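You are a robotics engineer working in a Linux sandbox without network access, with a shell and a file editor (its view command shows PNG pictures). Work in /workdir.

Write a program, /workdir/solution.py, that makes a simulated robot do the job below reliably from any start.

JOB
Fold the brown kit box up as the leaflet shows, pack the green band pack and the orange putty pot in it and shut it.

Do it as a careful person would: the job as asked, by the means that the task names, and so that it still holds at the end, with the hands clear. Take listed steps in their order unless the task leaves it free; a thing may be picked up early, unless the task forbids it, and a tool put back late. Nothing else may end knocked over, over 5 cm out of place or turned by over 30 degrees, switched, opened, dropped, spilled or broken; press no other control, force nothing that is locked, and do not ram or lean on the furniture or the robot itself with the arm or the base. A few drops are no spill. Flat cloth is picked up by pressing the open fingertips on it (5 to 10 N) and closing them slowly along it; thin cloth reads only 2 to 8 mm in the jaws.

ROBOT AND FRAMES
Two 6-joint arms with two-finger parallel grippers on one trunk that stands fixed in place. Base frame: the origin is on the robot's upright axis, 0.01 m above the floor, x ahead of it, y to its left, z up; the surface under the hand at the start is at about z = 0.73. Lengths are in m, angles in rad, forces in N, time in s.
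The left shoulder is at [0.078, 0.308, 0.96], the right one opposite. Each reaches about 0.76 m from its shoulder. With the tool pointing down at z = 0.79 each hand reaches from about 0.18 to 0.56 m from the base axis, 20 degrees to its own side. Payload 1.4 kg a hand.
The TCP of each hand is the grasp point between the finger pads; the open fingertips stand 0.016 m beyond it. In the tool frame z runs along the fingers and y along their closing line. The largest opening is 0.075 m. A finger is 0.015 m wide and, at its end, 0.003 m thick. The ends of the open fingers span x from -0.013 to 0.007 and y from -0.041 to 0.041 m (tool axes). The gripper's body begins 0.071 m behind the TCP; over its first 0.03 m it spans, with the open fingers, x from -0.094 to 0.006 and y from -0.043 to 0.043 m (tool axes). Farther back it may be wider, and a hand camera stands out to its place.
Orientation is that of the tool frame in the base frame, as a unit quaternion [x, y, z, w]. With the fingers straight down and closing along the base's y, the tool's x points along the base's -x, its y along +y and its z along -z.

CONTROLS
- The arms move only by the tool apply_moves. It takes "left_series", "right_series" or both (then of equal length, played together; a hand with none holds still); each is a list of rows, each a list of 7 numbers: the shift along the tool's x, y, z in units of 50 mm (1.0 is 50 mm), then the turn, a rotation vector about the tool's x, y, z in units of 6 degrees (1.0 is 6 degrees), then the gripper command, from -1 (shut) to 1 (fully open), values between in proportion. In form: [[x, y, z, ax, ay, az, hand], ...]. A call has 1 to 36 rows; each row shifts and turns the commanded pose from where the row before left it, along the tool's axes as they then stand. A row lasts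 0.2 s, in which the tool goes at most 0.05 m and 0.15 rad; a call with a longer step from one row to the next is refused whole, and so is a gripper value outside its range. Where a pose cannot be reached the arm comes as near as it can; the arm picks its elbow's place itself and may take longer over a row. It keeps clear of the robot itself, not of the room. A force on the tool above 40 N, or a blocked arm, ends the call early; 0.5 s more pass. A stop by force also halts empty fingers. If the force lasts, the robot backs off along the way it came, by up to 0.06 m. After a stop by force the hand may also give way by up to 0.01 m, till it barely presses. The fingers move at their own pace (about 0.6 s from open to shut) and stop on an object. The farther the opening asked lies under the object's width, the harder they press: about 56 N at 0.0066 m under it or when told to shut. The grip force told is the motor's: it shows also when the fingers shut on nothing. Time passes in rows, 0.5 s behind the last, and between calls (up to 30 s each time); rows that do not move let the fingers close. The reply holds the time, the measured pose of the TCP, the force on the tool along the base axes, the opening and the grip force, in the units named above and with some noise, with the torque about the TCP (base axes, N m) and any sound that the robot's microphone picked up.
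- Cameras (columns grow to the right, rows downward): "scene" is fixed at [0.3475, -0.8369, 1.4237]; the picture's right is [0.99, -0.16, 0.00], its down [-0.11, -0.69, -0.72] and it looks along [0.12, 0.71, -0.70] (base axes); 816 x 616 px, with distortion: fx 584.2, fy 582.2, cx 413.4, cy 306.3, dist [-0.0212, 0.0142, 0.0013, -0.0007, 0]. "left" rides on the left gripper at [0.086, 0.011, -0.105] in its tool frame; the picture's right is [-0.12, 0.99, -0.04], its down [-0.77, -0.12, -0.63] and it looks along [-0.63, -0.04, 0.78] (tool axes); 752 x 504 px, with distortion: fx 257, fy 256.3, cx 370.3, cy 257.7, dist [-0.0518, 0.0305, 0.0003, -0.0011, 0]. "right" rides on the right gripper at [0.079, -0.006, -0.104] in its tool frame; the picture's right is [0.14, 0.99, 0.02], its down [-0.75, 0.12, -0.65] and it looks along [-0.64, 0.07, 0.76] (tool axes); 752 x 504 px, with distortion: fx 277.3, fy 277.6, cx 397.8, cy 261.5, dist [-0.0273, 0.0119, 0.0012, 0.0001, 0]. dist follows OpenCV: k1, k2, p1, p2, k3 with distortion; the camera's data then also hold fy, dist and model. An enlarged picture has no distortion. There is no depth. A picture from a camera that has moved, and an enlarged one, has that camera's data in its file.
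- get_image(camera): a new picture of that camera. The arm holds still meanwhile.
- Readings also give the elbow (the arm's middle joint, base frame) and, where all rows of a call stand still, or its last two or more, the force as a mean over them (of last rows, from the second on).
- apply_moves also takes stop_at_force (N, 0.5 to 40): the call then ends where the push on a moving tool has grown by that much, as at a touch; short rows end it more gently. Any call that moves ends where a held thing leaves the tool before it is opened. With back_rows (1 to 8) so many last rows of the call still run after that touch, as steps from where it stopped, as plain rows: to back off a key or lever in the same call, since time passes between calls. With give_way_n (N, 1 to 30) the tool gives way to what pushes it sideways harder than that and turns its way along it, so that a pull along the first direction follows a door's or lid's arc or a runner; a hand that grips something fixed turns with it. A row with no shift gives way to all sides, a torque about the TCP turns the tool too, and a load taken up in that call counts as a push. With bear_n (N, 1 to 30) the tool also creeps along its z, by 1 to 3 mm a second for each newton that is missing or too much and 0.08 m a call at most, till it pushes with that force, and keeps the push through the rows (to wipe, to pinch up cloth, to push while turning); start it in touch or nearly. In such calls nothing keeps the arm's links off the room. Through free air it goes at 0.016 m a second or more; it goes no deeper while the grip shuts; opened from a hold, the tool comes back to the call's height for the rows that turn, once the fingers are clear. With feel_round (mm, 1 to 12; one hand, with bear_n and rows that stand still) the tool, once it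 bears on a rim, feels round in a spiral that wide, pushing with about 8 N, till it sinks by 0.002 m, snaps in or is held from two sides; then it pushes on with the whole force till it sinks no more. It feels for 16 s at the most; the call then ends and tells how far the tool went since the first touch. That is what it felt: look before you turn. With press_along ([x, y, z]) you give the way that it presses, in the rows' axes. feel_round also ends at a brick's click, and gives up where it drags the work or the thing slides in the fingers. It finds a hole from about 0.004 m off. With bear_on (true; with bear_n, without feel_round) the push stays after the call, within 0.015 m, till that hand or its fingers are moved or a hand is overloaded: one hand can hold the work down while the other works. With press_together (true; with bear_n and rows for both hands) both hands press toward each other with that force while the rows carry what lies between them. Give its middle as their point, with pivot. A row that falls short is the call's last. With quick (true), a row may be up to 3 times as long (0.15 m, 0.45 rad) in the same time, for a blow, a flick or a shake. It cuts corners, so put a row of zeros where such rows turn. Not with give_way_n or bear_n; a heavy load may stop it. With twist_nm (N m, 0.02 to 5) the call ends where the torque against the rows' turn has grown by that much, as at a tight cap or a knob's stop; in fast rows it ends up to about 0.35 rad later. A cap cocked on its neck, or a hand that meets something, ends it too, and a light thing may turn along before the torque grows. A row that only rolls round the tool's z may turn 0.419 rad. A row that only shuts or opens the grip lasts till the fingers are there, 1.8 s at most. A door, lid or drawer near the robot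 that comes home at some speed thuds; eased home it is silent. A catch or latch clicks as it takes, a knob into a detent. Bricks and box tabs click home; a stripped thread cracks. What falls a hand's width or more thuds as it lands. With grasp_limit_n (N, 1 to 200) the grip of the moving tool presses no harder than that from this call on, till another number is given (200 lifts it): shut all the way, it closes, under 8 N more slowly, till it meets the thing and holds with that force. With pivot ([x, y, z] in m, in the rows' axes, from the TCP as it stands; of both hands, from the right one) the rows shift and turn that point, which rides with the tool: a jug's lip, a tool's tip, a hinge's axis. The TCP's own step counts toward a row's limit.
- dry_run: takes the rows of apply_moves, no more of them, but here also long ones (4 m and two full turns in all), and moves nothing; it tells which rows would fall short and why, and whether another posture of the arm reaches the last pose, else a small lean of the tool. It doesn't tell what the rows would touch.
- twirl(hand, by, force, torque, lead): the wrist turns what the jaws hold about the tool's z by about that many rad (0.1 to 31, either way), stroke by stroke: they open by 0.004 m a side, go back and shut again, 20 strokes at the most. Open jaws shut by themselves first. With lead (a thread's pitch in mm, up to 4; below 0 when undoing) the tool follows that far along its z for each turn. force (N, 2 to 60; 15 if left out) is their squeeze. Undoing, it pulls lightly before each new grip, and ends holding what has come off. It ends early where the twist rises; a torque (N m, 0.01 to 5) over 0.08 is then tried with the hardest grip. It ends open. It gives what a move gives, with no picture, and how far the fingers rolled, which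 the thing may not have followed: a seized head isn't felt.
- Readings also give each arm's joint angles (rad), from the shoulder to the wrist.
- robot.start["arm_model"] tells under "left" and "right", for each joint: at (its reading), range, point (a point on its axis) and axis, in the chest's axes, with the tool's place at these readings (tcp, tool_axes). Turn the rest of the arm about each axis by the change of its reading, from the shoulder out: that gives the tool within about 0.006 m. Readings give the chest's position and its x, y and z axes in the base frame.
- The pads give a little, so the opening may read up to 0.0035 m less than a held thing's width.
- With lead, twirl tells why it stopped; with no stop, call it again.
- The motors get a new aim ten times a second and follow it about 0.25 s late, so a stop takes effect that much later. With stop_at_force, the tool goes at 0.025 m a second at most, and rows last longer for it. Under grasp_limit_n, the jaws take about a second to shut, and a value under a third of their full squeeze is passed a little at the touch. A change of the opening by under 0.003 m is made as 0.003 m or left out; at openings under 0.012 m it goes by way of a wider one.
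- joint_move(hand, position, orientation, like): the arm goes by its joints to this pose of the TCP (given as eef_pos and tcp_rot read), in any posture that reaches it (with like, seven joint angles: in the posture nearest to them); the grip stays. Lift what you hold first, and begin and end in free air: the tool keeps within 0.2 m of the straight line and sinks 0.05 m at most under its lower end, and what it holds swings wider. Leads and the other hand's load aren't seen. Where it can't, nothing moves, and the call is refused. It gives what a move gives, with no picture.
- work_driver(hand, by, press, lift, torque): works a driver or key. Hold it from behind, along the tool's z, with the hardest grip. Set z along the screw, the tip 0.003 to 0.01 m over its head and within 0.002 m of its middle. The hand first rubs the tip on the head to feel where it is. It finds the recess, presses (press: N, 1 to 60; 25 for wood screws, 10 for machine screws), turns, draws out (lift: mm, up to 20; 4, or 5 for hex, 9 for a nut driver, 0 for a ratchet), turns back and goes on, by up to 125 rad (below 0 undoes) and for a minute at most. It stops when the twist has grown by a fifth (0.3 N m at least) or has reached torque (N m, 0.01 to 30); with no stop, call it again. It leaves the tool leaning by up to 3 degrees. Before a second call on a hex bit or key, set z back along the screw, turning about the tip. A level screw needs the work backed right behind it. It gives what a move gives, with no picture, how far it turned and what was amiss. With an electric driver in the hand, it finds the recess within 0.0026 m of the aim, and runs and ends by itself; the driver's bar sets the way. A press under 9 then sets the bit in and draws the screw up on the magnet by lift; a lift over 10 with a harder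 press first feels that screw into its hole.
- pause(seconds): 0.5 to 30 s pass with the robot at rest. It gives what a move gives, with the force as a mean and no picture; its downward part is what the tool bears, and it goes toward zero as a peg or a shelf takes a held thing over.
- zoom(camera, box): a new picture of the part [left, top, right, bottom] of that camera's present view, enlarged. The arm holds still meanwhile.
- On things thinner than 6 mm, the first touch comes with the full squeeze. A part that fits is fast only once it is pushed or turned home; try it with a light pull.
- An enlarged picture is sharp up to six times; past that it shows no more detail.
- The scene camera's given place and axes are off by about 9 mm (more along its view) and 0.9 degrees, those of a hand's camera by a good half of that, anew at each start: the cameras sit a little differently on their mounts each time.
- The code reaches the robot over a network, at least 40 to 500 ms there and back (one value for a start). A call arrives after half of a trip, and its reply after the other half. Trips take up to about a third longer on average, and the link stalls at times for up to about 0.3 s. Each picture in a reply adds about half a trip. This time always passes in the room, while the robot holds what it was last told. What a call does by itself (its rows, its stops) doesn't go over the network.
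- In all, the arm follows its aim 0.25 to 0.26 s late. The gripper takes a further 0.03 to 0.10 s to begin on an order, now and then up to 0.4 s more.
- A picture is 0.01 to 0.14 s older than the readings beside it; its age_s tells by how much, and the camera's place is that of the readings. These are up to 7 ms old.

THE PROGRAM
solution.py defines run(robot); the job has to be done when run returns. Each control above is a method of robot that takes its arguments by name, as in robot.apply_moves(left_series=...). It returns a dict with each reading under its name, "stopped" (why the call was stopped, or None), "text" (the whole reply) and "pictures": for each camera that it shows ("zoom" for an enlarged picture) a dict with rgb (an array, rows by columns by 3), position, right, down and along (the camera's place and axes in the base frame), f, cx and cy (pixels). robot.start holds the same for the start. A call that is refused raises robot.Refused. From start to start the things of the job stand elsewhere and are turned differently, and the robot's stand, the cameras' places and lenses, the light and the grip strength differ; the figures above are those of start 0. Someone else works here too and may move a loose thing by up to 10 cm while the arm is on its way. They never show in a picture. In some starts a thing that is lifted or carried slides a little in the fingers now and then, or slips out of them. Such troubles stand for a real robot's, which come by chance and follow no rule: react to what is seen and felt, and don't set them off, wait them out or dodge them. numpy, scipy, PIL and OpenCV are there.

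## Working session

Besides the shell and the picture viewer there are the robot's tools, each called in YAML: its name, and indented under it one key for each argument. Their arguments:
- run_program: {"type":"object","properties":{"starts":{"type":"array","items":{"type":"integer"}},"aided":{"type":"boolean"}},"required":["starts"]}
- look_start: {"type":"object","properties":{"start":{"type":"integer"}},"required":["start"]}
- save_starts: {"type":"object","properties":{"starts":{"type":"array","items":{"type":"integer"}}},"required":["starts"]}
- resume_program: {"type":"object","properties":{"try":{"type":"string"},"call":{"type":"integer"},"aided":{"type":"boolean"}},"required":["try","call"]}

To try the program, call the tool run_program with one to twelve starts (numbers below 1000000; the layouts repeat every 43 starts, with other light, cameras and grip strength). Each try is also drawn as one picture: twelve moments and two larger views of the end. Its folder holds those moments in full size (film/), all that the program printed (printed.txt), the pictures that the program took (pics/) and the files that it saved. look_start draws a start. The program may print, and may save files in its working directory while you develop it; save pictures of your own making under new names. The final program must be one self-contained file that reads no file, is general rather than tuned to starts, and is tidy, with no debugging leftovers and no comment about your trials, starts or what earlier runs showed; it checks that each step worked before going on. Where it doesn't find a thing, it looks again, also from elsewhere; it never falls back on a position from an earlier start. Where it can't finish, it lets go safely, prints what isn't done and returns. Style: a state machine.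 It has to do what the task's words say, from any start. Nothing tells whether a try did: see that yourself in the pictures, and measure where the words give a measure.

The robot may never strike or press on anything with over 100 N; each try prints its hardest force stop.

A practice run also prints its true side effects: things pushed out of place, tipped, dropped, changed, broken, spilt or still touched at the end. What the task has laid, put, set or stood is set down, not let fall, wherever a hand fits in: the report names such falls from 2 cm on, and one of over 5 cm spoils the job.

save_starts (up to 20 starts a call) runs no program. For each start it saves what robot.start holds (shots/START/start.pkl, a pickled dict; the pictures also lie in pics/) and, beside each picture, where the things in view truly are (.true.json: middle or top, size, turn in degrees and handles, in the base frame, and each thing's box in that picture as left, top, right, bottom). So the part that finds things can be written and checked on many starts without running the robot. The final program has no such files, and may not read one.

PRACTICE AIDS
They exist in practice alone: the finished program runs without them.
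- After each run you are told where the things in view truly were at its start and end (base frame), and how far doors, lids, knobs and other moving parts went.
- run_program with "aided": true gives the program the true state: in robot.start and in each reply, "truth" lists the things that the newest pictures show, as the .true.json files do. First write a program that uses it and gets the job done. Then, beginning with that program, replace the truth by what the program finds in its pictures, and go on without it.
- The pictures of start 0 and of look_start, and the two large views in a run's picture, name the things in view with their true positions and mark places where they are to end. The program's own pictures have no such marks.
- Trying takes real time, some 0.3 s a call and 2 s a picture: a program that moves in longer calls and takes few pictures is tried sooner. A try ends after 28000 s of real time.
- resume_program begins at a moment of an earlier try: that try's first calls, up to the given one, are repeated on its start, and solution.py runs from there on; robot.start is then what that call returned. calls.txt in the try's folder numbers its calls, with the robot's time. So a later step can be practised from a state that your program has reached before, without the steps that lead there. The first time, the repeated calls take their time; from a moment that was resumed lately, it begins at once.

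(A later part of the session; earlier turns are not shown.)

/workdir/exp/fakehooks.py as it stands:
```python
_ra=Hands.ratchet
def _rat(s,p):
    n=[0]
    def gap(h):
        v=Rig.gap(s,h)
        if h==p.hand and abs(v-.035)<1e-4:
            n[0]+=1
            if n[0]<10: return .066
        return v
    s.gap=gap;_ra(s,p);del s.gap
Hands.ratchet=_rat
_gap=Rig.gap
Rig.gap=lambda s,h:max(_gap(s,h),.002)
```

```bash
cd /workdir && ls && wc -l src/* exp/* fake.py && cat src/a_geom.py src/b_box.py
```

```text
__pycache__
dev.py
exp
fake.py
last
mk
montage.py
pics
runs
shots
solution.py
src
start0
tmp
  191 src/a_geom.py
   68 src/b_box.py
  228 src/c_belief.py
  185 src/d_fit.py
   97 src/e_room.py
  178 src/f_rig.py
  201 src/g_skills.py
   26 exp/e1.py
   32 exp/e2.py
   27 exp/e3.py
   19 exp/e4.py
   20 exp/e5.py
   21 exp/e6.py
   10 exp/e7.py
   20 exp/e8.py
   13 exp/e9.py
   13 exp/fakehooks.py
   75 exp/harness.py
   52 exp/rig0.py
   45 fake.py
 1521 total
import functools
import itertools

import cv2
import numpy as np
from scipy.spatial.transform import Rotation

# ----------------------------------------------------------------------------
# Geometry
# ----------------------------------------------------------------------------

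MM = 0.001
X, Y, Z = np.eye(3)


def frame(rot=None, pos=(0, 0, 0)):
    out = np.eye(4)
    if rot is not None:
        out[:3, :3] = rot
    out[:3, 3] = pos
    return out


def rodrigues(vec):
    return cv2.Rodrigues(np.asarray(vec, float))[0]


def rotvec(rot):
    return Rotation.from_matrix(rot).as_rotvec()


def spin(axis, degrees):
    return rodrigues(np.asarray(axis, float) * np.radians(degrees))


def turn_about(point, axis, degrees):
    rot = spin(axis, degrees)
    return frame(rot, point - rot @ point)


def inverse(pose):
    return frame(pose[:3, :3].T, -pose[:3, :3].T @ pose[:3, 3])


def apply(pose, points):
    return np.asarray(points, float) @ pose[:3, :3].T + pose[:3, 3]


def unit(vec):
    return vec / (np.linalg.norm(vec, axis=-1, keepdims=True) + 1e-12)


def heading(degrees):
    return np.array([np.cos(np.radians(degrees)), np.sin(np.radians(degrees)), 0.0])


def shifted(pose, way):
    return frame(pose[:3, :3], pose[:3, 3] + way)


def blend(a, b, share):
    rot = a[:3, :3] @ rodrigues(rotvec(a[:3, :3].T @ b[:3, :3]) * share)
    return frame(rot, a[:3, 3] + (b[:3, 3] - a[:3, 3]) * share)


# ----------------------------------------------------------------------------
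# The arms
# ----------------------------------------------------------------------------

HANDS = ("left", "right")
DOWN = np.diag([-1.0, 1.0, -1.0])
TIP = np.array([0.001, 0.0, 0.016])
SHOULDER = {"left": np.array([0.06, 0.3, 0.96]), "right": np.array([0.06, -0.3, 0.96])}
JOINT_POINTS = np.array([[0, 0, 0], [0.02, 0, 0], [0.02, 0, 0.264], [0.265, 0, 0.324],
                         [0.339, 0, 0.324], [0.339, 0, 0.324]])
JOINT_AXES = np.array([Z, Y, Y, Y, Z, X])
JOINT_LOW = np.array([-2.58, -1.536, -1.536, -1.536, -1.536, -2.059])
JOINT_HIGH = np.array([2.58, 2.059, 1.483, 1.536, 1.536, 2.059])
TOOL_AT_ZERO = frame(np.array([-Z, Y, X]).T, (0.5053, 0, 0.28))
WRIST = np.array([-0.044, 0, -0.1663])


def attitude(yaw, lean_to=0.0, lean=0.0):
    """Fingers down and turned by yaw, then the hand leant towards the heading lean_to."""
    return spin(heading(lean_to + 90), lean) @ spin(Z, yaw) @ DOWN


def tip_pose(point, rot, tip=TIP):
    return frame(rot, np.asarray(point, float) - rot @ tip)


def lowest_tip(rot, y=0.0):
    """The point across a fingertip's flat end that meets the table first."""
    return np.array([0.0015 - 0.0055 * np.clip(rot[2, 0] * 20, -1, 1), y, TIP[2]])


def link_frames(hand, joints):
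    out, pose = [], frame(None, SHOULDER[hand])
    for point, axis, angle in zip(JOINT_POINTS, JOINT_AXES, joints):
        pose = pose @ turn_about(point, axis, np.degrees(angle))
        out.append(pose)
    return out


def forward(hand, joints):
    return link_frames(hand, joints)[-1] @ TOOL_AT_ZERO


def solve_joints(hand, pose):
    """The joint angles for a tool pose, and their margin to the limits (below 0: out of reach)."""
    wrist = apply(pose, WRIST) - SHOULDER[hand]
    yaw = np.arctan2(wrist[1], wrist[0])
    rot = rodrigues(-yaw * Z) @ pose[:3, :3] @ TOOL_AT_ZERO[:3, :3].T
    pitch = np.arctan2(-rot[2, 0], rot[0, 0])
    swing = np.arcsin(np.clip(rot[1, 0], -1, 1))
    roll = np.arctan2(-rot[1, 2], rot[1, 1])
    out = np.hypot(*wrist[:2]) - 0.02 - 0.074 * np.cos(pitch)
    up = wrist[2] + 0.074 * np.sin(pitch)
    upper, fore, span = 0.264, np.hypot(0.245, 0.06), np.hypot(out, up)
    cosine = (span ** 2 - upper ** 2 - fore ** 2) / (2 * upper * fore)
    bend = np.arccos(np.clip(cosine, -1, 1))
    shoulder = np.arctan2(out, up) - np.arctan2(fore * np.sin(bend), upper + fore * np.cos(bend))
    elbow = bend - np.arctan2(0.245, 0.06)
    joints = np.array([yaw, shoulder, elbow, pitch - shoulder - elbow, swing, roll])
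    margin = min((joints - JOINT_LOW).min(), (JOINT_HIGH - joints).min(),
                 (upper + fore - 0.004 - span) * 10)
    return joints, margin


def block(xs, ys, zs):
    return np.array([(x, y, z) for x in xs for y in ys for z in zs], float)


@functools.lru_cache(200)
def hand_parts(gap):
    """Convex pieces of a hand in its tool frame: the fingers from their tips, body and camera."""
    levels = [(16, -4, 3), (-9, -27, 7.5), (-33, -50, 17), (-54, -92, 22), (-63, -92, 22)]
    parts = [np.vstack([block((back, 7), (0, sign * thick), (z,)) * MM + sign * gap / 2 * Y
                        for z, back, thick in pair])
             for pair in zip(levels, levels[1:]) for sign in (-1, 1)]
    parts.append(block((-94, 7), (-45, 45), (-63, -88)) * MM)
    for first in (0, 45):
        parts.append(np.array([heading(a) * 30 + (-44, 0, z)
                               for a in range(first, 360, 90) for z in (-88, -195)]) * MM)
    parts.append(block((-20, 80), (-12, 12), (-112, -126)) * MM)
    parts.append(np.array([(x, y, z) for y in (-22, 22) for x, z in
                           ((70, -116), (91, -95), (112, -116), (91, -137))]) * MM)
    return np.array(parts)


LINK_PARTS = [(1, block((-15, 55), (-35, 35), (20, 300)) * MM),
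              (2, block((-15, 90), (-45, 45), (230, 355)) * MM),
              (2, block((60, 295), (-30, 30), (295, 353)) * MM),
              (3, block((237, 345), (-35, 35), (296, 375)) * MM),
              (3, block((309, 369), (-30, 30), (355, 415)) * MM)]
LINK_MASSES = [(1, 1.5, (0.02, 0, 0.13)), (2, 1.0, (0.14, 0, 0.32)), (3, 0.47, (0.32, 0, 0.38)),
               (4, 0.4, (0.34, 0, 0.33)), (5, 0.6, (0.42, 0, 0.32))]


def arm_parts(hand, pose, gap, joints=None):
    links = link_frames(hand, solve_joints(hand, pose)[0] if joints is None else joints)
    return np.concatenate([apply(pose, hand_parts(gap)), [apply(links[i], p) for i, p in LINK_PARTS]])


def weight_torques(hand, joints):
    links = link_frames(hand, joints)
    points = np.array([apply(link, p) for link, p in zip(links, JOINT_POINTS)])
    axes = np.array([link[:3, :3] @ a for link, a in zip(links, JOINT_AXES)])
    torques = np.zeros(6)
    for index, mass, centre in LINK_MASSES:
        lever = apply(links[index], centre) - points
        moment = 9.8 * mass * (lever[:, 0] * axes[:, 1] - lever[:, 1] * axes[:, 0])
        torques[:index + 1] += moment[:index + 1]
    return torques


PLATFORM = ((-0.1, 0.185), (-0.46, 0.46), (0.845, 0.895))
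JOINT_STIFFNESS = np.array([290.0, 290, 270, 10, 10, 10])


def joint_torques(hand, pose, force, point=TIP):
    joints = solve_joints(hand, pose)[0]
    return np.array([link[:3, :3] @ axis @ np.cross(apply(pose, point) - apply(link, at), force)
                     for link, at, axis in zip(link_frames(hand, joints), JOINT_POINTS, JOINT_AXES)])


def pressing(hand, pose, force, point=TIP):
    """The command under which the soft arm, held at this pose, pushes with this force."""
    joints = solve_joints(hand, pose)[0]
    pushed = forward(hand, joints + joint_torques(hand, pose, force, point) / JOINT_STIFFNESS)
    return pushed @ inverse(forward(hand, joints)) @ pose


# ----------------------------------------------------------------------------
# The box: origin in the middle of its floor, y to the front wall, x to the far side
# ----------------------------------------------------------------------------

HALF_CARD = 1.5 * MM


class Panel:
    """A stiff panel of the blank: its hinge and its outline, in mm, as the blank lies flat."""

    def __init__(self, parent, hinge, outward, outline):
        self.parent = parent
        self.outward = np.asarray(outward, float)
        self.hinge = self.outward * hinge * MM
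        self.axis = np.cross(self.outward, Z)
        points = np.array([(x, y, 0.0) for x, y in outline]) * MM
        area = np.cross(points, np.roll(points, -1, 0))[:, 2].sum()
        self.outline = points if area > 0 else points[::-1]
        self.length = ((points - self.hinge) @ self.outward).max()
        self.slab = block(*zip(points.min(0) - HALF_CARD * Z, points.max(0) + HALF_CARD * Z))
        self.hinge = self.hinge + self.axis * (self.slab.mean(0) @ self.axis)

    def spot(self, out, along=0.0, up=0.0):
        """The point so far out from the hinge's middle, along the hinge and above the card's middle."""
        return self.hinge + out * self.outward + along * self.axis + up * Z


def make_panels():
    def mirrored(half):
        return half + [(-x, y) for x, y in half[::-1]]

    def flipped(points, sx, sy=1):
        return [(sx * x, sy * y) for x, y in points]

    side = [(91.5, -78), (143.2, -78), (143.2, 78), (91.5, 78)]
    ear = [(94.6, 78), (141.5, 78), (141.5, 117), (131.4, 137), (94.6, 137)]
    wing = [(87.2, -140.7), (93.3, -140.9), (103.5, -147.5), (116, -161), (124.6, -174.7),
            (132.5, -190), (132.5, -263.5), (87.2, -281.5)]
    panels = {
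        "floor": Panel(None, 0, Y, mirrored([(91.5, -81.5), (91.5, 81.5)])),
        "front": Panel("floor", 81.5, Y, mirrored([(91.3, 81.5), (91.3, 134.5)])),
        "rim": Panel("front", 134.5, Y, mirrored([(87.6, 134.5), (87.6, 141.4)])),
        "inner": Panel("rim", 141.4, Y, mirrored([(87.6, 141.4), (84.5, 189.8)])),
        "back": Panel("floor", 81.5, -Y, mirrored([(91.3, -81.5), (91.3, -134.6)])),
        "lid": Panel("back", 134.6, -Y, mirrored([(87.2, -134.6), (87.2, -287.3)])),
        "flap": Panel("lid", 287.3, -Y, mirrored([(83.3, -287.3), (71.3, -333)])),
    }
    for name, sx in (("near", -1), ("far", 1)):
        panels[name] = Panel("floor", 91.5, sx * X, flipped(side, sx))
        panels[name + " front ear"] = Panel(name, 78, Y, flipped(ear, sx))
        panels[name + " back ear"] = Panel(name, 78, -Y, flipped(ear, sx, -1))
        panels[name + " wing"] = Panel("lid", 87.2, sx * X, flipped(wing, sx))
    return panels


PANELS = make_panels()
HINGES = [name for name in PANELS if name != "floor"]


def panel_frames(angles):
    """For each panel, the move from its place in the flat blank to its folded place."""
    frames = {"floor": np.eye(4)}
    for name in HINGES:
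        panel = PANELS[name]
        frames[name] = frames[panel.parent] @ turn_about(panel.hinge, panel.axis, angles[name])
    return frames
```

```bash
cd /workdir && cat src/c_belief.py src/d_fit.py
```

```text
# ----------------------------------------------------------------------------
# What the robot believes: errors of arms and cameras, the box's place and its folds
# ----------------------------------------------------------------------------

def twist(values):
    return frame(rodrigues(values[3:]), values[:3])


def twist_columns(rot, point):
    """Base-frame twists of unit shifts along, and turns about, the axes rot through point."""
    out = np.zeros((6, 6))
    out[:3, :3] = out[3:, 3:] = rot
    out[:3, 3:] = np.cross(point, rot.T).T
    return out


class Belief:
    """One Gaussian over all that is not read exactly."""

    def __init__(self, start):
        links = np.tile([0.001] * 3 + [0.005] * 3, (6, 1))
        links[:, 3:] += JOINT_AXES * np.array([0.012, 0.035, 0.04, 0.04, 0.02, 0.05])[:, None]
        links[0, :3] = 0.002
        spreads = {"box": [0.1, 0.1, 0.015, 0.001, 0.001, 1.0],
                   "angles": [0.3] * len(HINGES),
                   "scene": [0.006, 0.006, 0.015, 0.012, 0.012, 0.012]}
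        self.mount = {}
        for hand in HANDS:
            spreads[hand + " links"] = links.ravel()
            spreads[hand + " sag"] = [1e-5, 0.002, 0.004, 0.008, 0.008, 1e-5]
            spreads[hand] = [0.004, 0.004, 0.009, 0.008, 0.008, 0.008]
            model = start["arm_model"][hand]
            tool = frame(nearest_rotation(model["tool_axes"]), start[hand + "_eef_pos"])
            self.mount[hand] = inverse(tool) @ View(hand, start["pictures"][hand]).read
        self.part, at = {}, 0
        for name, values in spreads.items():
            self.part[name] = np.arange(at, at + len(values))
            at += len(values)
        self.mean = np.zeros(at)
        self.cov = np.diag(np.concatenate(list(spreads.values())) ** 2)

    def values(self, name):
        return self.mean[self.part[name]]

    @property
    def box(self):
        x, y, z, roll, pitch, yaw = self.values("box")
        return frame(rodrigues([roll, pitch, 0]) @ rodrigues(yaw * Z), (x, y, z))

    @property
    def yaw(self):
        return np.degrees(self.values("box")[5])

    @property
    def angles(self):
        return dict(zip(HINGES, self.values("angles")))

    def index(self, hinge):
        return self.part["angles"][HINGES.index(hinge)]

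    def doubt(self, hinge):
        return np.sqrt(self.cov[self.index(hinge), self.index(hinge)])

    def forget(self, index, value, spread):
        self.mean[index] = value
        self.cov[index, :] = self.cov[:, index] = 0
        self.cov[index, index] = spread ** 2

    def expect(self, hinge, degrees, spread):
        self.forget(self.index(hinge), degrees, spread)

    def expect_box(self, x, y, yaw, spread, turn):
        self.forget(0, x, spread)
        self.forget(1, y, spread)
        self.forget(5, np.radians(yaw), np.radians(turn))

    def loosen_box(self, spread, turn):
        self.expect_box(*self.box[:2, 3], self.yaw, spread, turn)

    def links(self, hand, read):
        """The true link frames when the tool is read at this pose."""
        joints = solve_joints(hand, read)[0]
        joints = joints + self.values(hand + " sag") * weight_torques(hand, joints)
        errors = self.values(hand + " links").reshape(6, 6)
        out, pose = [], frame(None, SHOULDER[hand])
        for point, axis, angle, error in zip(JOINT_POINTS, JOINT_AXES, joints, errors):
            rot = rodrigues(error[3:]) @ rodrigues(axis * angle)
            pose = pose @ frame(rot, point + error[:3] - rot @ point)
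            out.append(pose)
        return out

    def true_pose(self, hand, read):
        solved = forward(hand, solve_joints(hand, read)[0])
        return self.links(hand, read)[-1] @ TOOL_AT_ZERO @ inverse(solved) @ read

    def read_pose(self, hand, true):
        """The reading at which the tool truly has this pose."""
        read = true
        for _ in range(3):
            read = read @ inverse(self.true_pose(hand, read)) @ true
        return read

    def tool_slopes(self, hand, read):
        """The tool's base-frame twist per unit of each unknown."""
        slopes = np.zeros((6, len(self.mean)))
        columns = [twist_columns(link[:3, :3], apply(link, point))
                   for link, point in zip(self.links(hand, read), JOINT_POINTS)]
        slopes[:, self.part[hand + " links"]] = np.hstack(columns)
        about_axes = np.array([c[:, 3:] @ a for c, a in zip(columns, JOINT_AXES)]).T
        torques = weight_torques(hand, solve_joints(hand, read)[0])
        slopes[:, self.part[hand + " sag"]] = about_axes * torques
        return slopes

    def camera(self, view):
        """A view's true camera pose, and its base-frame twist per unit of each unknown."""
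        if view.name == "scene":
            pose, slopes = view.read, np.zeros((6, len(self.mean)))
        else:
            read = view.read @ inverse(self.mount[view.name])
            pose = self.true_pose(view.name, read) @ self.mount[view.name]
            slopes = self.tool_slopes(view.name, read)
        pose = pose @ twist(self.values(view.name))
        slopes[:, self.part[view.name]] = twist_columns(pose[:3, :3], pose[:3, 3])
        return pose, slopes

    def measure(self, slopes, misses, noise):
        slopes = np.atleast_2d(slopes)
        spread = slopes @ self.cov @ slopes.T + np.eye(len(slopes)) * noise ** 2
        gain = self.cov @ slopes.T @ np.linalg.inv(spread)
        self.mean = self.mean + gain @ np.atleast_1d(misses)
        self.cov = self.cov - gain @ spread @ gain.T


# ----------------------------------------------------------------------------
# Pictures
# ----------------------------------------------------------------------------

def nearest_rotation(axes):
    left, _, right = np.linalg.svd(np.array(axes, float).T)
    return left @ right


class View:
    """A picture with its camera's data."""

    def __init__(self, name, picture):
        self.name = name
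        self.rgb = np.asarray(picture["rgb"])
        self.size = np.array(self.rgb.shape[1::-1])
        self.read = frame(nearest_rotation([picture[k] for k in ("right", "down", "along")]),
                          picture["position"])
        self.focal = np.array([picture["f"], picture.get("fy", picture["f"])])
        self.centre = np.array([picture["cx"], picture["cy"]])
        self.dist = np.array(picture.get("dist", np.zeros(5)), float)
        self.smooth = cv2.GaussianBlur(self.rgb.astype(np.float32), (0, 0), 0.8) + 8
        self.hidden = np.zeros(self.rgb.shape[:2], np.uint8)

    def pixels(self, points):
        """Pixels of points given in the camera's frame."""
        xy = np.clip(points[..., :2] / np.maximum(points[..., 2:], 1e-3), -50, 50)
        x, y = xy[..., 0], xy[..., 1]
        r2 = np.minimum(x * x + y * y, 4.0)
        k1, k2, p1, p2, k3 = self.dist
        gain = 1 + r2 * (k1 + r2 * (k2 + r2 * k3))
        bent = np.stack([x * gain + 2 * p1 * x * y + p2 * (r2 + 2 * x * x),
                         y * gain + p1 * (r2 + 2 * y * y) + 2 * p2 * x * y], -1)
        return bent * self.focal + self.centre

    def inside(self, pixels, border=3):
        return ((pixels > border) & (pixels < self.size - 1 - border)).all(-1)

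    def hide(self, parts):
        """Marks the pixels covered by convex parts, given in the camera's frame."""
        for part in parts:
            shares = np.linspace(0, 1, 5)[:, None, None, None]
            points = (part[:, None] * shares + part[None] * (1 - shares)).reshape(-1, 3)
            points = points[points[:, 2] > 0.02]
            if len(points) > 3:
                hull = cv2.convexHull(self.pixels(points).astype(np.int32))
                cv2.fillConvexPoly(self.hidden, hull, 1)
        self.hidden = cv2.dilate(self.hidden, np.ones((9, 9), np.uint8))


def sample(image, pixels):
    flat = np.clip(pixels.reshape(-1, pixels.shape[-2], 2), -9, 9999).astype(np.float32)
    values = cv2.remap(image, flat, None, cv2.INTER_LINEAR, borderMode=cv2.BORDER_REPLICATE)
    return values.reshape(pixels.shape[:-1] + image.shape[2:])


def find_fingertips(belief, hand, views):
    """Corrects a hand camera's mount by where it sees its own open fingertips."""
    view = views[0]
    grey = np.median([v.smooth[..., :2].mean(2) / np.percentile(v.smooth[..., :2], 70)
                      for v in views], 0).astype(np.float32)
    corners = np.array([[6.3, -39, 15.4], [6.3, 39, 15.4]]) * MM

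    def project(points, change=np.zeros(6)):
        mount = belief.mount[hand] @ twist(belief.values(hand) + change)
        return view.pixels(apply(inverse(mount), points))

    found = []
    for corner in corners:
        at = project(corner)
        up = unit(at - project(corner - 0.01 * Z + np.sign(corner[1]) * 0.001 * Y))
        across = np.array([-up[1], up[0]])
        steps = np.arange(-45, 45, 0.25)
        patch = sample(grey, at - steps[:, None, None] * up + steps[None, :, None] * across)
        limit = (np.percentile(patch[-100:], 8) + np.percentile(patch[:100], 30)) / 2
        labels = cv2.connectedComponents((patch < limit).astype(np.uint8))[1]
        counts = np.bincount(labels[-20:].ravel())[1:]
        if not counts.any():
            return False
        rows, columns = np.nonzero(labels == 1 + counts.argmax())
        top = rows.min()
        if top == 0:
            return False
        found.append(at - steps[top] * up + steps[columns[rows < top + 8]].mean() * across)
    prior = belief.mean.copy(), belief.cov.copy()
    for _ in range(3):
        slopes = np.zeros((4, len(belief.mean)))
        slopes[:, belief.part[hand]] = np.array(
            [(project(corners, d * 1e-5) - project(corners)).ravel() * 1e5 for d in np.eye(6)]).T
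        misses = (np.array(found) - project(corners)).ravel() + slopes @ (belief.mean - prior[0])
        belief.mean, belief.cov = prior
        belief.measure(slopes, misses, 0.5)
    return True


# ----------------------------------------------------------------------------
# Fitting the folded box to pictures
# ----------------------------------------------------------------------------

def edge_samples():
    """Points along the panels' edges: panel, place, outward normal, and which hinge it is."""
    rows = []
    for number, (name, panel) in enumerate(PANELS.items()):
        for a, b in zip(panel.outline, np.roll(panel.outline, -1, 0)):
            count = int(np.linalg.norm(b - a) / (4 * MM))
            normal = np.cross(unit(b - a), Z)
            if count < 3 or (name != "floor" and normal @ panel.outward < -0.999):
                continue
            hinges = [i for i, child in enumerate(PANELS.values())
                      if child.parent == name and normal @ child.outward > 0.999]
            for share in (np.arange(count) + 0.5) / count:
                point = a + (b - a) * share
                if name == "inner" and normal[1] > 0.9 and 33 * MM < abs(point[0]) < 66 * MM:
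                    point = point + 3 * MM * Y
                rows.append((number, point, normal, hinges[0] if hinges else 0))
    for x in np.r_[-65:-33:2.5, 35:67:2.5]:
        rows.append((0, np.array([x, 74.3, 0]) * MM, Y, -1))
    return [np.array(column) for column in zip(*rows)]


EDGE_PANEL, EDGE_POINT, EDGE_NORMAL, EDGE_HINGE = edge_samples()


def carried_by():
    """Which hinges (columns) move which panel (rows)."""
    table = np.zeros((len(PANELS), len(HINGES)))
    for row, name in enumerate(PANELS):
        while name != "floor":
            table[row, HINGES.index(name)] = 1
            name = PANELS[name].parent
    return table


CARRIED = carried_by()


def card_depths(frames, rays, margin):
    """For each panel and ray from the camera: at which multiple of the ray it is hit, or inf."""
    depths = np.full((len(frames), len(rays)), np.inf)
    for number, (pose, panel) in enumerate(zip(frames, PANELS.values())):
        eye, local = inverse(pose)[:3, 3], rays @ pose[:3, :3]
        normals = np.cross(unit(np.roll(panel.outline, -1, 0) - panel.outline), Z)
        limits = np.r_[(normals * panel.outline).sum(1) + margin, HALF_CARD, HALF_CARD]
        normals = np.vstack([normals, Z, -Z])
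        rate = local @ normals.T + 1e-12
        reach = (limits - normals @ eye) / rate
        enter = np.where(rate < 0, reach, 0).max(1)
        hit = enter < np.where(rate > 0, reach, np.inf).min(1)
        depths[number, hit] = enter[hit]
    return depths


class Sketch:
    """The edges of the box that a view should show."""

    def __init__(self, view, box_in_camera, angles):
        self.frames = np.array([box_in_camera @ f for f in panel_frames(angles).values()])
        rot = self.frames[EDGE_PANEL, :3, :3]
        points = np.einsum("nij,nj->ni", rot, EDGE_POINT) + self.frames[EDGE_PANEL, :3, 3]
        outward, face = np.einsum("nij,nj->ni", rot, EDGE_NORMAL), rot[:, :, 2]
        along = np.cross(face, outward)
        side = unit(np.cross(along, points))
        side *= np.sign((side * outward).sum(1) + 1e-12)[:, None]
        cut, slot = EDGE_HINGE == 0, EDGE_HINGE < 0
        lift = (side * face).sum(1)
        offset = np.where(cut[:, None], face * np.sign(lift)[:, None], side) * HALF_CARD
        scale = view.focal[0] / np.maximum(points[:, 2], 0.01)
        own = np.arange(len(PANELS))[:, None]
        own = (own == EDGE_PANEL) | ((own == EDGE_HINGE) & (EDGE_HINGE > 0))
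        covered = np.where(own, np.inf, card_depths(self.frames, points, MM)).min(0)
        covered = (1 - covered) * np.linalg.norm(points, axis=1) > 3 * MM
        beyond = points + offset + side * (3 / scale + MM)[:, None]
        free = np.isinf(card_depths(self.frames, beyond, 0).min(0))
        free &= np.isinf(card_depths(self.frames, beyond + side * 3 * MM, 0).min(0))
        towards = -face * np.sign((face * points).sum(1))[:, None] * HALF_CARD
        child = self.frames[np.maximum(EDGE_HINGE, 0), :3, 2]
        corner = (face + child) / np.maximum(1 + (face * child).sum(1), 0.7)[:, None]
        inner = (face * points).sum(1) < 0
        both = inner == ((child * points).sum(1) < 0)
        crease = np.where(inner[:, None], corner, -unit(corner)) * HALF_CARD
        offset = np.where(((EDGE_HINGE > 0) & both)[:, None], crease, offset)
        offset = np.where(slot[:, None], towards, offset)
        points = points + offset
        pixels = view.pixels(points)
        tangent = view.pixels(points + along * MM) - pixels
        normal = unit(tangent[:, ::-1] * [1, -1])
        normal *= np.sign(((view.pixels(points + side * MM) - pixels) * normal).sum(1))[:, None]
        other = np.where(slot[:, None], points + outward * 2.2 * MM, points - 2 * offset)
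        width = np.abs(((view.pixels(other) - pixels) * normal).sum(1))
        bend = np.abs(np.r_[0, list(angles.values())])[np.maximum(EDGE_HINGE, 0)]
        keep = ~covered & (points[:, 2] > 0.03) & view.inside(pixels, 5)
        keep &= (np.abs(points[:, :2]).max(1) < 1.7 * points[:, 2]) & (cut | slot | (bend > 30))
        keep &= sample(view.hidden, pixels) == 0
        self.points, self.pixels, self.normal = points[keep], pixels[keep], normal[keep]
        self.panel, self.free, self.slot = EDGE_PANEL[keep], (free & ~slot)[keep], slot[keep]
        self.crease = (EDGE_HINGE > 0)[keep]
        self.width = np.where(slot | (cut & ((outward * points).sum(1) < 0)), width, 0)[keep]
        self.scale = scale[keep]
        self.weight = np.minimum(np.linalg.norm(tangent, axis=1)[keep], 1.0)


def edge_strength(view, sketch, reach):
    """How much the picture looks like each sketched edge, at steps of a pixel across it."""
    steps = np.arange(-reach, reach + 1)[None, :, None]

    def colour(shift):
        shift = np.reshape(shift, (-1, 1, 1))
        return sample(view.smooth, sketch.pixels[:, None] + sketch.normal[:, None] * (steps + shift))

    def warmth(rgb):
        return np.log(rgb[..., 0] / rgb[..., 2])

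    within, beyond = colour(-3 - sketch.width), colour(3)
    before, after = colour(-1), colour(1)
    step = warmth(within) - warmth(beyond)
    rise = (after - before)[..., 2] / beyond[..., 2]
    return np.maximum(rise, 0) * (step > 0.15) * (beyond[..., 2] > 1.1 * within[..., 2]) * sketch.free[:, None] * 3


def fit_box(belief, views, rounds=8):
    """Updates the belief from pictures; gives the share of sketched outline that was found."""
    size = len(belief.mean)
    play = np.tile([0.0004] * 3 + [0.003] * 3, len(views))
    prior = np.r_[belief.mean, np.zeros(len(play))]
    cov = np.zeros((len(prior),) * 2)
    cov[:size, :size], cov[size:, size:] = belief.cov, np.diag(play ** 2)
    scales = np.sqrt(np.diag(cov))
    stiffness = np.linalg.inv(cov / np.outer(scales, scales)) / np.outer(scales, scales)
    state = prior.copy()
    for turn in range(rounds):
        parts, shares = [], []
        for number, view in enumerate(views):
            own = size + 6 * number + np.arange(6)
            camera, camera_slopes = belief.camera(view)
            camera = camera @ twist(state[own])
            sketch = Sketch(view, inverse(camera) @ belief.box, belief.angles)
            if len(sketch.points) < 10:
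                shares.append((0, 0))
                continue
            pull = np.stack([((view.pixels(sketch.points + d * 1e-5) - sketch.pixels)
                              * sketch.normal).sum(1) * 1e5 for d in np.eye(3)], 1) @ camera[:3, :3].T
            wrench = np.c_[pull, np.cross(apply(camera, sketch.points), pull)]
            slopes = np.zeros((len(pull), len(state)))
            slopes[:, :size] = -wrench @ camera_slopes
            slopes[:, own] = -wrench @ twist_columns(camera[:3, :3], camera[:3, 3])
            slopes[:, belief.part["box"]] = wrench @ twist_columns(np.eye(3), belief.box[:3, 3])
            hinges = np.array([twist_columns(f[:3, :3], apply(f, PANELS[n].hinge))[:, 3:] @ PANELS[n].axis
                               for n, f in zip(HINGES, camera @ sketch.frames[1:])]).T
            slopes[:, belief.part["angles"]] = np.radians(wrench @ hinges) * CARRIED[sketch.panel]
            spread = np.sqrt(((slopes @ cov) * slopes).sum(1))
            spread = np.minimum(spread, 20) * 0.55 ** turn + 0.4 + 0.3 * MM * sketch.scale
            reach = int(min(2.5 * spread.max(), 50)) + 2
            strength = edge_strength(view, sketch, reach)
            steps = np.arange(-reach, reach + 1)
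            liked = strength * np.exp(-0.5 * (steps / (2 * spread[:, None] + 1)) ** 2)
            peak = (strength[:, 1:-1] >= strength[:, :-2]) & (strength[:, 1:-1] >= strength[:, 2:])
            best, rows = (liked[:, 1:-1] * peak).argmax(1) + 1, np.arange(len(pull))
            low, top, high = (strength[rows, best + k] for k in (-1, 0, 1))
            miss = steps[best] + np.clip((low - high) / np.minimum(2 * (low - 2 * top + high), -1e-6), -1, 1)
            noise = 1.0 + 0.9 * MM * sketch.scale
            trust = np.clip((top - 0.1) / 0.3, 0, 1) * sketch.weight / noise ** 2
            parts.append((slopes, miss, trust, spread))
            met = (top > 0.15) & (np.abs(miss) < 1 + MM * sketch.scale)
            shares.append(((met * sketch.weight)[sketch.free].sum(), sketch.weight[sketch.free].sum()))
            view.debug = sketch, miss, top, met
        if not parts:
            return shares
        slopes, miss, trust, spread = (np.concatenate(p) for p in zip(*parts))
        change = np.zeros(len(state))
        for slack in (3, 2, 1.4):
            weight = trust / (1 + ((miss - slopes @ change) / (slack * spread)) ** 2) ** 2
            normal = stiffness + slopes.T @ (slopes * weight[:, None])
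            change = np.linalg.solve(normal, slopes.T @ (weight * miss) + stiffness @ (prior - state))
        state = state + change
        belief.mean = state[:size].copy()
    posterior = np.linalg.inv(normal * np.outer(scales, scales)) * np.outer(scales, scales)
    belief.cov = (posterior + posterior.T)[:size, :size] / 2
    return shares
```

```bash
cd /workdir && cat src/e_room.py src/f_rig.py
```

```text
# ----------------------------------------------------------------------------
# Room to move
# ----------------------------------------------------------------------------

DIRECTIONS = np.array([heading(137.5 * i) * np.sqrt(1 - z * z) + z * Z
                       for i, z in enumerate(np.linspace(0.005, 0.995, 90))] + [X, Y, Z])
AMPLE = 20 * MM
FINGER_PARTS = 6


class Space:
    """What one arm has to keep clear of: convex pieces, each with the distance to be kept."""

    def __init__(self, hand, table, pieces, offsets):
        self.hand, self.table, self.offsets = hand, table, offsets
        corners = np.array([piece for piece, _ in pieces])
        normals = unit(np.cross(corners[:, 4] - corners[:, 0], corners[:, 2] - corners[:, 0]))
        self.directions = np.vstack([DIRECTIONS, np.unique(normals[:30].round(2), axis=0)]).T
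        extents = (corners @ self.directions).astype(np.float32)
        self.low, self.high = extents.min(1), extents.max(1)
        self.needs = np.empty((len(hand_parts(0.0)) + len(LINK_PARTS), len(pieces)))
        for column, (_, need) in zip(self.needs.T, pieces):
            column[:FINGER_PARTS], column[FINGER_PARTS:] = np.broadcast_to(need, 2)

    def room(self, pose, gap, enough=-1.0):
        """The least spare distance of the arm at this pose; joint margins count like distances."""
        joints, margin = solve_joints(self.hand, pose)
        read = joints + self.offsets
        margin = (min(margin, (read - JOINT_LOW).min(), (JOINT_HIGH - read).min()) - 0.05) * 0.1
        if margin < enough:
            return margin
        parts = arm_parts(self.hand, pose, gap, joints)
        extents = (parts @ self.directions).astype(np.float32)
        gaps = np.maximum(extents.min(1)[:, None] - self.high, self.low - extents.max(1)[:, None])
        self.last = gaps.max(2) - self.needs
        return min(margin, self.last.min(), parts[4:, :, 2].min() - self.table - 8 * MM)

    def sweep(self, corners):
        """The poses along straight lines in joint space."""
        for a, b in zip(corners, corners[1:]):
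            count = int(np.abs((b - a) * [3, 3, 2, 1.5, 1.5, 1]).max() / 0.13) + 1
            for share in np.arange(1, count + 1) / count:
                yield forward(self.hand, a + (b - a) * share)

    def route(self, start, goal, gap):
        """Poses that lead through free air from start to goal."""
        def joints(pose):
            return solve_joints(self.hand, pose)[0]

        ends = joints(start), joints(goal)
        ends_room = [min(self.room(pose, gap), 10 * MM) - 3 * MM for pose in (start, goal)]

        def shortfall(pose):
            return min(10 * MM, *(room + 0.1 * np.linalg.norm(pose[:3, 3] - end[:3, 3])
                                  for room, end in zip(ends_room, (start, goal)))) - self.room(pose, gap)

        def detours():
            yield []
            for height in (0.03, 0.06, 0.1, 0.15):
                over = [joints(shifted(pose, height * Z)) for pose in (start, goal)]
                yield from (over[:1], over[1:], over)
            chance = np.random.default_rng(0)
            for spread in np.linspace(0.1, 0.6, 400):
                share = chance.random()
                yield [end + (PARKED[self.hand] - end) * share * chance.random(6) + chance.normal(0, spread / 2, 6)
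                       for end in ends]

        for detour in detours():
            corners = [ends[0], *detour, ends[1]]
            if all(shortfall(pose) <= 0 for pose in self.sweep(corners)):
                return list(self.sweep(corners))[:-1] + [goal]
        raise Trouble("the %s arm finds no free way" % self.hand)


PARKED = {"left": np.array([0.7, -0.05, 0.2, 1.2, 0.0, 0.0]),
          "right": np.array([-0.7, -0.05, 0.2, 1.2, 0.0, 0.0])}


def roomiest(options, least=-3 * MM):
    """Of options (cost, checks, result), the result with the most room after its cost."""
    best, found = -np.inf, None
    for cost, checks, result in sorted(options, key=lambda option: option[0]):
        room = AMPLE
        if room - cost <= best:
            break
        for space, pose, gap in checks:
            room = min(room, space.room(pose, gap, max(best + cost, least)))
            if room - cost <= best or room < least:
                break
        else:
            best, found = room - cost, result
    if found is None:
        raise Trouble("no hand has room for the next step")
    log('roomiest', round(best * 1000, 1))
    return found


# ----------------------------------------------------------------------------
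# Moving and looking
# ----------------------------------------------------------------------------

OPEN, SHUT = 0.075, 0.0
OTHER = {"left": "right", "right": "left"}


class Trouble(Exception):
    """A step did not work."""


class Rig:
    """Drives the robot in true base-frame poses, and keeps the belief up to date."""

    def __init__(self, robot):
        self.robot = robot
        self.reply = robot.start
        self.belief = Belief(robot.start)
        self.scene = View("scene", robot.start["pictures"]["scene"])
        self.command = {hand: self.read(hand) for hand in HANDS}
        self.opening = {hand: self.gap(hand) for hand in HANDS}
        self.heard = ""
        self.obstacles = {}
        self.holder = None

    def call(self, control, **arguments):
        reply = getattr(self.robot, control)(**arguments)
        if "left_eef_pos" in reply:
            self.reply = reply
            self.heard += reply["text"].lower()
        return reply

    def read(self, hand):
        return frame(Rotation.from_quat(self.reply[hand + "_tcp_rot"]).as_matrix(),
                     self.reply[hand + "_eef_pos"])

    def gap(self, hand):
        return self.reply[hand + "_finger_gap"]

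    def pose(self, hand):
        return self.belief.true_pose(hand, self.read(hand))

    def aim(self, hand):
        return self.belief.true_pose(hand, self.command[hand])

    def lag(self, hand):
        """How far the fingertips are from where they are told to be."""
        return apply(self.read(hand), TIP) - apply(self.command[hand], TIP)

    def stations(self, hand, path, step):
        """Cuts a path of poses and openings into the read pose and opening of each row."""
        pose, opening, out = self.command[hand], self.opening[hand], []
        for goal in path:
            if np.isscalar(goal):
                opening = goal
                out.append((pose, opening))
                continue
            goal, wanted = goal if isinstance(goal, tuple) else (goal, opening)
            goal = self.belief.read_pose(hand, goal)
            way = inverse(pose) @ goal
            turn = np.linalg.norm(rotvec(way[:3, :3])) / min(0.145, 12 * step)
            count = int(max(np.linalg.norm(way[:3, 3]) / step, turn, abs(wanted - opening) / step)) + 1
            out += [(blend(pose, goal, share), opening + (wanted - opening) * share)
                    for share in np.arange(1, count + 1) / count]
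            pose, opening = goal, wanted
        return out

    def move(self, paths, step=0.045, **options):
        """Runs the hands along their paths together."""
        stations = {hand: self.stations(hand, path, step) for hand, path in paths.items() if path}
        length = max(map(len, stations.values()))
        for first in range(0, length, 36):
            series = {}
            for hand, own in stations.items():
                series[hand + "_series"] = rows = []
                for row in range(first, min(first + 36, length)):
                    pose, opening = own[min(row, len(own) - 1)]
                    way = inverse(self.command[hand]) @ pose
                    rows.append([float(v) for v in (*(way[:3, 3] / 0.05),
                                                    *(np.degrees(rotvec(way[:3, :3])) / 6),
                                                    np.clip(2 * opening / OPEN - 1, -1, 1))])
                    self.command[hand], self.opening[hand] = pose, opening
            reply = self.call("apply_moves", **series, **options)
            if reply["stopped"] or "out of reach" in reply["text"]:
                self.command.update({hand: self.read(hand) for hand in stations})
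                raise Trouble("a move was cut short")

    @property
    def table(self):
        return self.belief.box[2, 3] - HALF_CARD

    def space(self, hand, angles=(), touching=(), beside=None, box=None):
        """The space for a hand, beside the other arm as it stands or at the given poses and gaps."""
        belief, other = self.belief, OTHER[hand]
        box = belief.box if box is None else box
        frames = panel_frames({**belief.angles, **dict(angles)})
        pieces = [(apply(box @ frames[name], panel.slab),
                   (-1 if name in touching or frames[name][2, 2] > 0.99 > 100 * frames[name][2, 3]
                    else 2 * MM, 2 * MM)) for name, panel in PANELS.items()]
        pieces.append((block(*PLATFORM), 10 * MM))
        pieces += list(self.obstacles.values())
        for pose, gap in [(self.pose(other), self.gap(other))] if beside is None else beside:
            pieces += [(part, 15 * MM) for part in arm_parts(other, pose, gap)]
        offsets = solve_joints(hand, self.read(hand))[0] - solve_joints(hand, self.pose(hand))[0]
        return Space(hand, self.table, pieces, offsets)

    def travel(self, hand, goal, gap):
        route = self.space(hand).route(self.aim(hand), goal, gap)
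        self.opening[hand] = gap
        self.move({hand: route}, grasp_limit_n=200)

    def park(self, hand):
        goal = forward(hand, PARKED[hand])
        if np.abs(self.aim(hand) - goal).max() > 0.02:
            self.travel(hand, goal, self.opening[hand])

    def settle(self, hand, pose, step=0.015):
        """Goes to a pose in free air and makes up for the arm's lag; gives the amount made up."""
        self.move({hand: [pose]}, step)
        trim = -0.7 * np.clip(self.lag(hand), -4 * MM, 4 * MM)
        self.move({hand: [shifted(pose, trim)]}, step)
        return trim

    def bearing(self, hand):
        return self.reply[hand + "_ft_force"][2]

    def land(self, hand, pose):
        """Lowers the fingertips at this pose till they touch."""
        trim = self.settle(hand, shifted(pose, 6 * MM * Z)) * [1, 1, 0]
        for depth in np.arange(1, 14, 1.7) * MM:
            self.move({hand: [shifted(pose, trim - depth * Z)]}, 0.004)
            if self.bearing(hand) > (6 if self.lag(hand)[2] > 3 * MM else 8):
                self.where(hand)
                return
        raise Trouble("the fingertips met nothing")

    def felt_height(self, hand, tip, height):
        """Takes in that this point of the tool touches at this height in the box's frame."""
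        point = apply(self.pose(hand), tip)
        slopes = np.r_[Z, np.cross(point, Z)] @ self.belief.tool_slopes(hand, self.read(hand))
        slopes[self.belief.part["box"]] -= np.r_[Z, np.cross(point - self.belief.box[:3, 3], Z)]
        miss = height - apply(inverse(self.belief.box), point)[2] - 0.07 * MM * self.bearing(hand)
        log('felt', round(miss * 1000, 1))
        if abs(miss) > 7 * MM:
            raise Trouble("the fingertips came down on something else")
        self.belief.measure(slopes, miss, 0.4 * MM)

    def picture(self, name):
        """A hand camera's picture, or the scene camera's enlarged round the box; arms masked."""
        if name == "scene":
            frames = panel_frames(self.belief.angles)
            corners = np.vstack([apply(frames[n], panel.outline) for n, panel in PANELS.items()])
            camera = self.belief.camera(self.scene)[0]
            pixels = self.scene.pixels(apply(inverse(camera) @ self.belief.box, corners))
            low = np.clip(pixels.min(0) - 35, 0, self.scene.size - 60)
            high = np.clip(pixels.max(0) + 35, 60, self.scene.size)
            reply = self.call("zoom", camera=name, box=[int(v) for v in (*low, *high)])
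            view = View(name, reply["pictures"]["zoom"])
        else:
            view = View(name, self.call("get_image", camera=name)["pictures"][name])
        self.mask_robot(view)
        return view

    def mask_robot(self, view):
        parts = [block(*PLATFORM)]
        for hand in HANDS:
            links, own = self.belief.links(hand, self.read(hand)), hand_parts(self.gap(hand))
            parts += [apply(self.pose(hand), p) for p in (own[:-2] if hand == view.name else own)]
            parts += [apply(links[index], p) for index, p in LINK_PARTS]
        to_camera = inverse(self.belief.camera(view)[0])
        view.hide([apply(to_camera, part) for part in parts])

    def look(self, *names):
        views = [self.picture(name) for name in names]
        return fit_box(self.belief, views)
```

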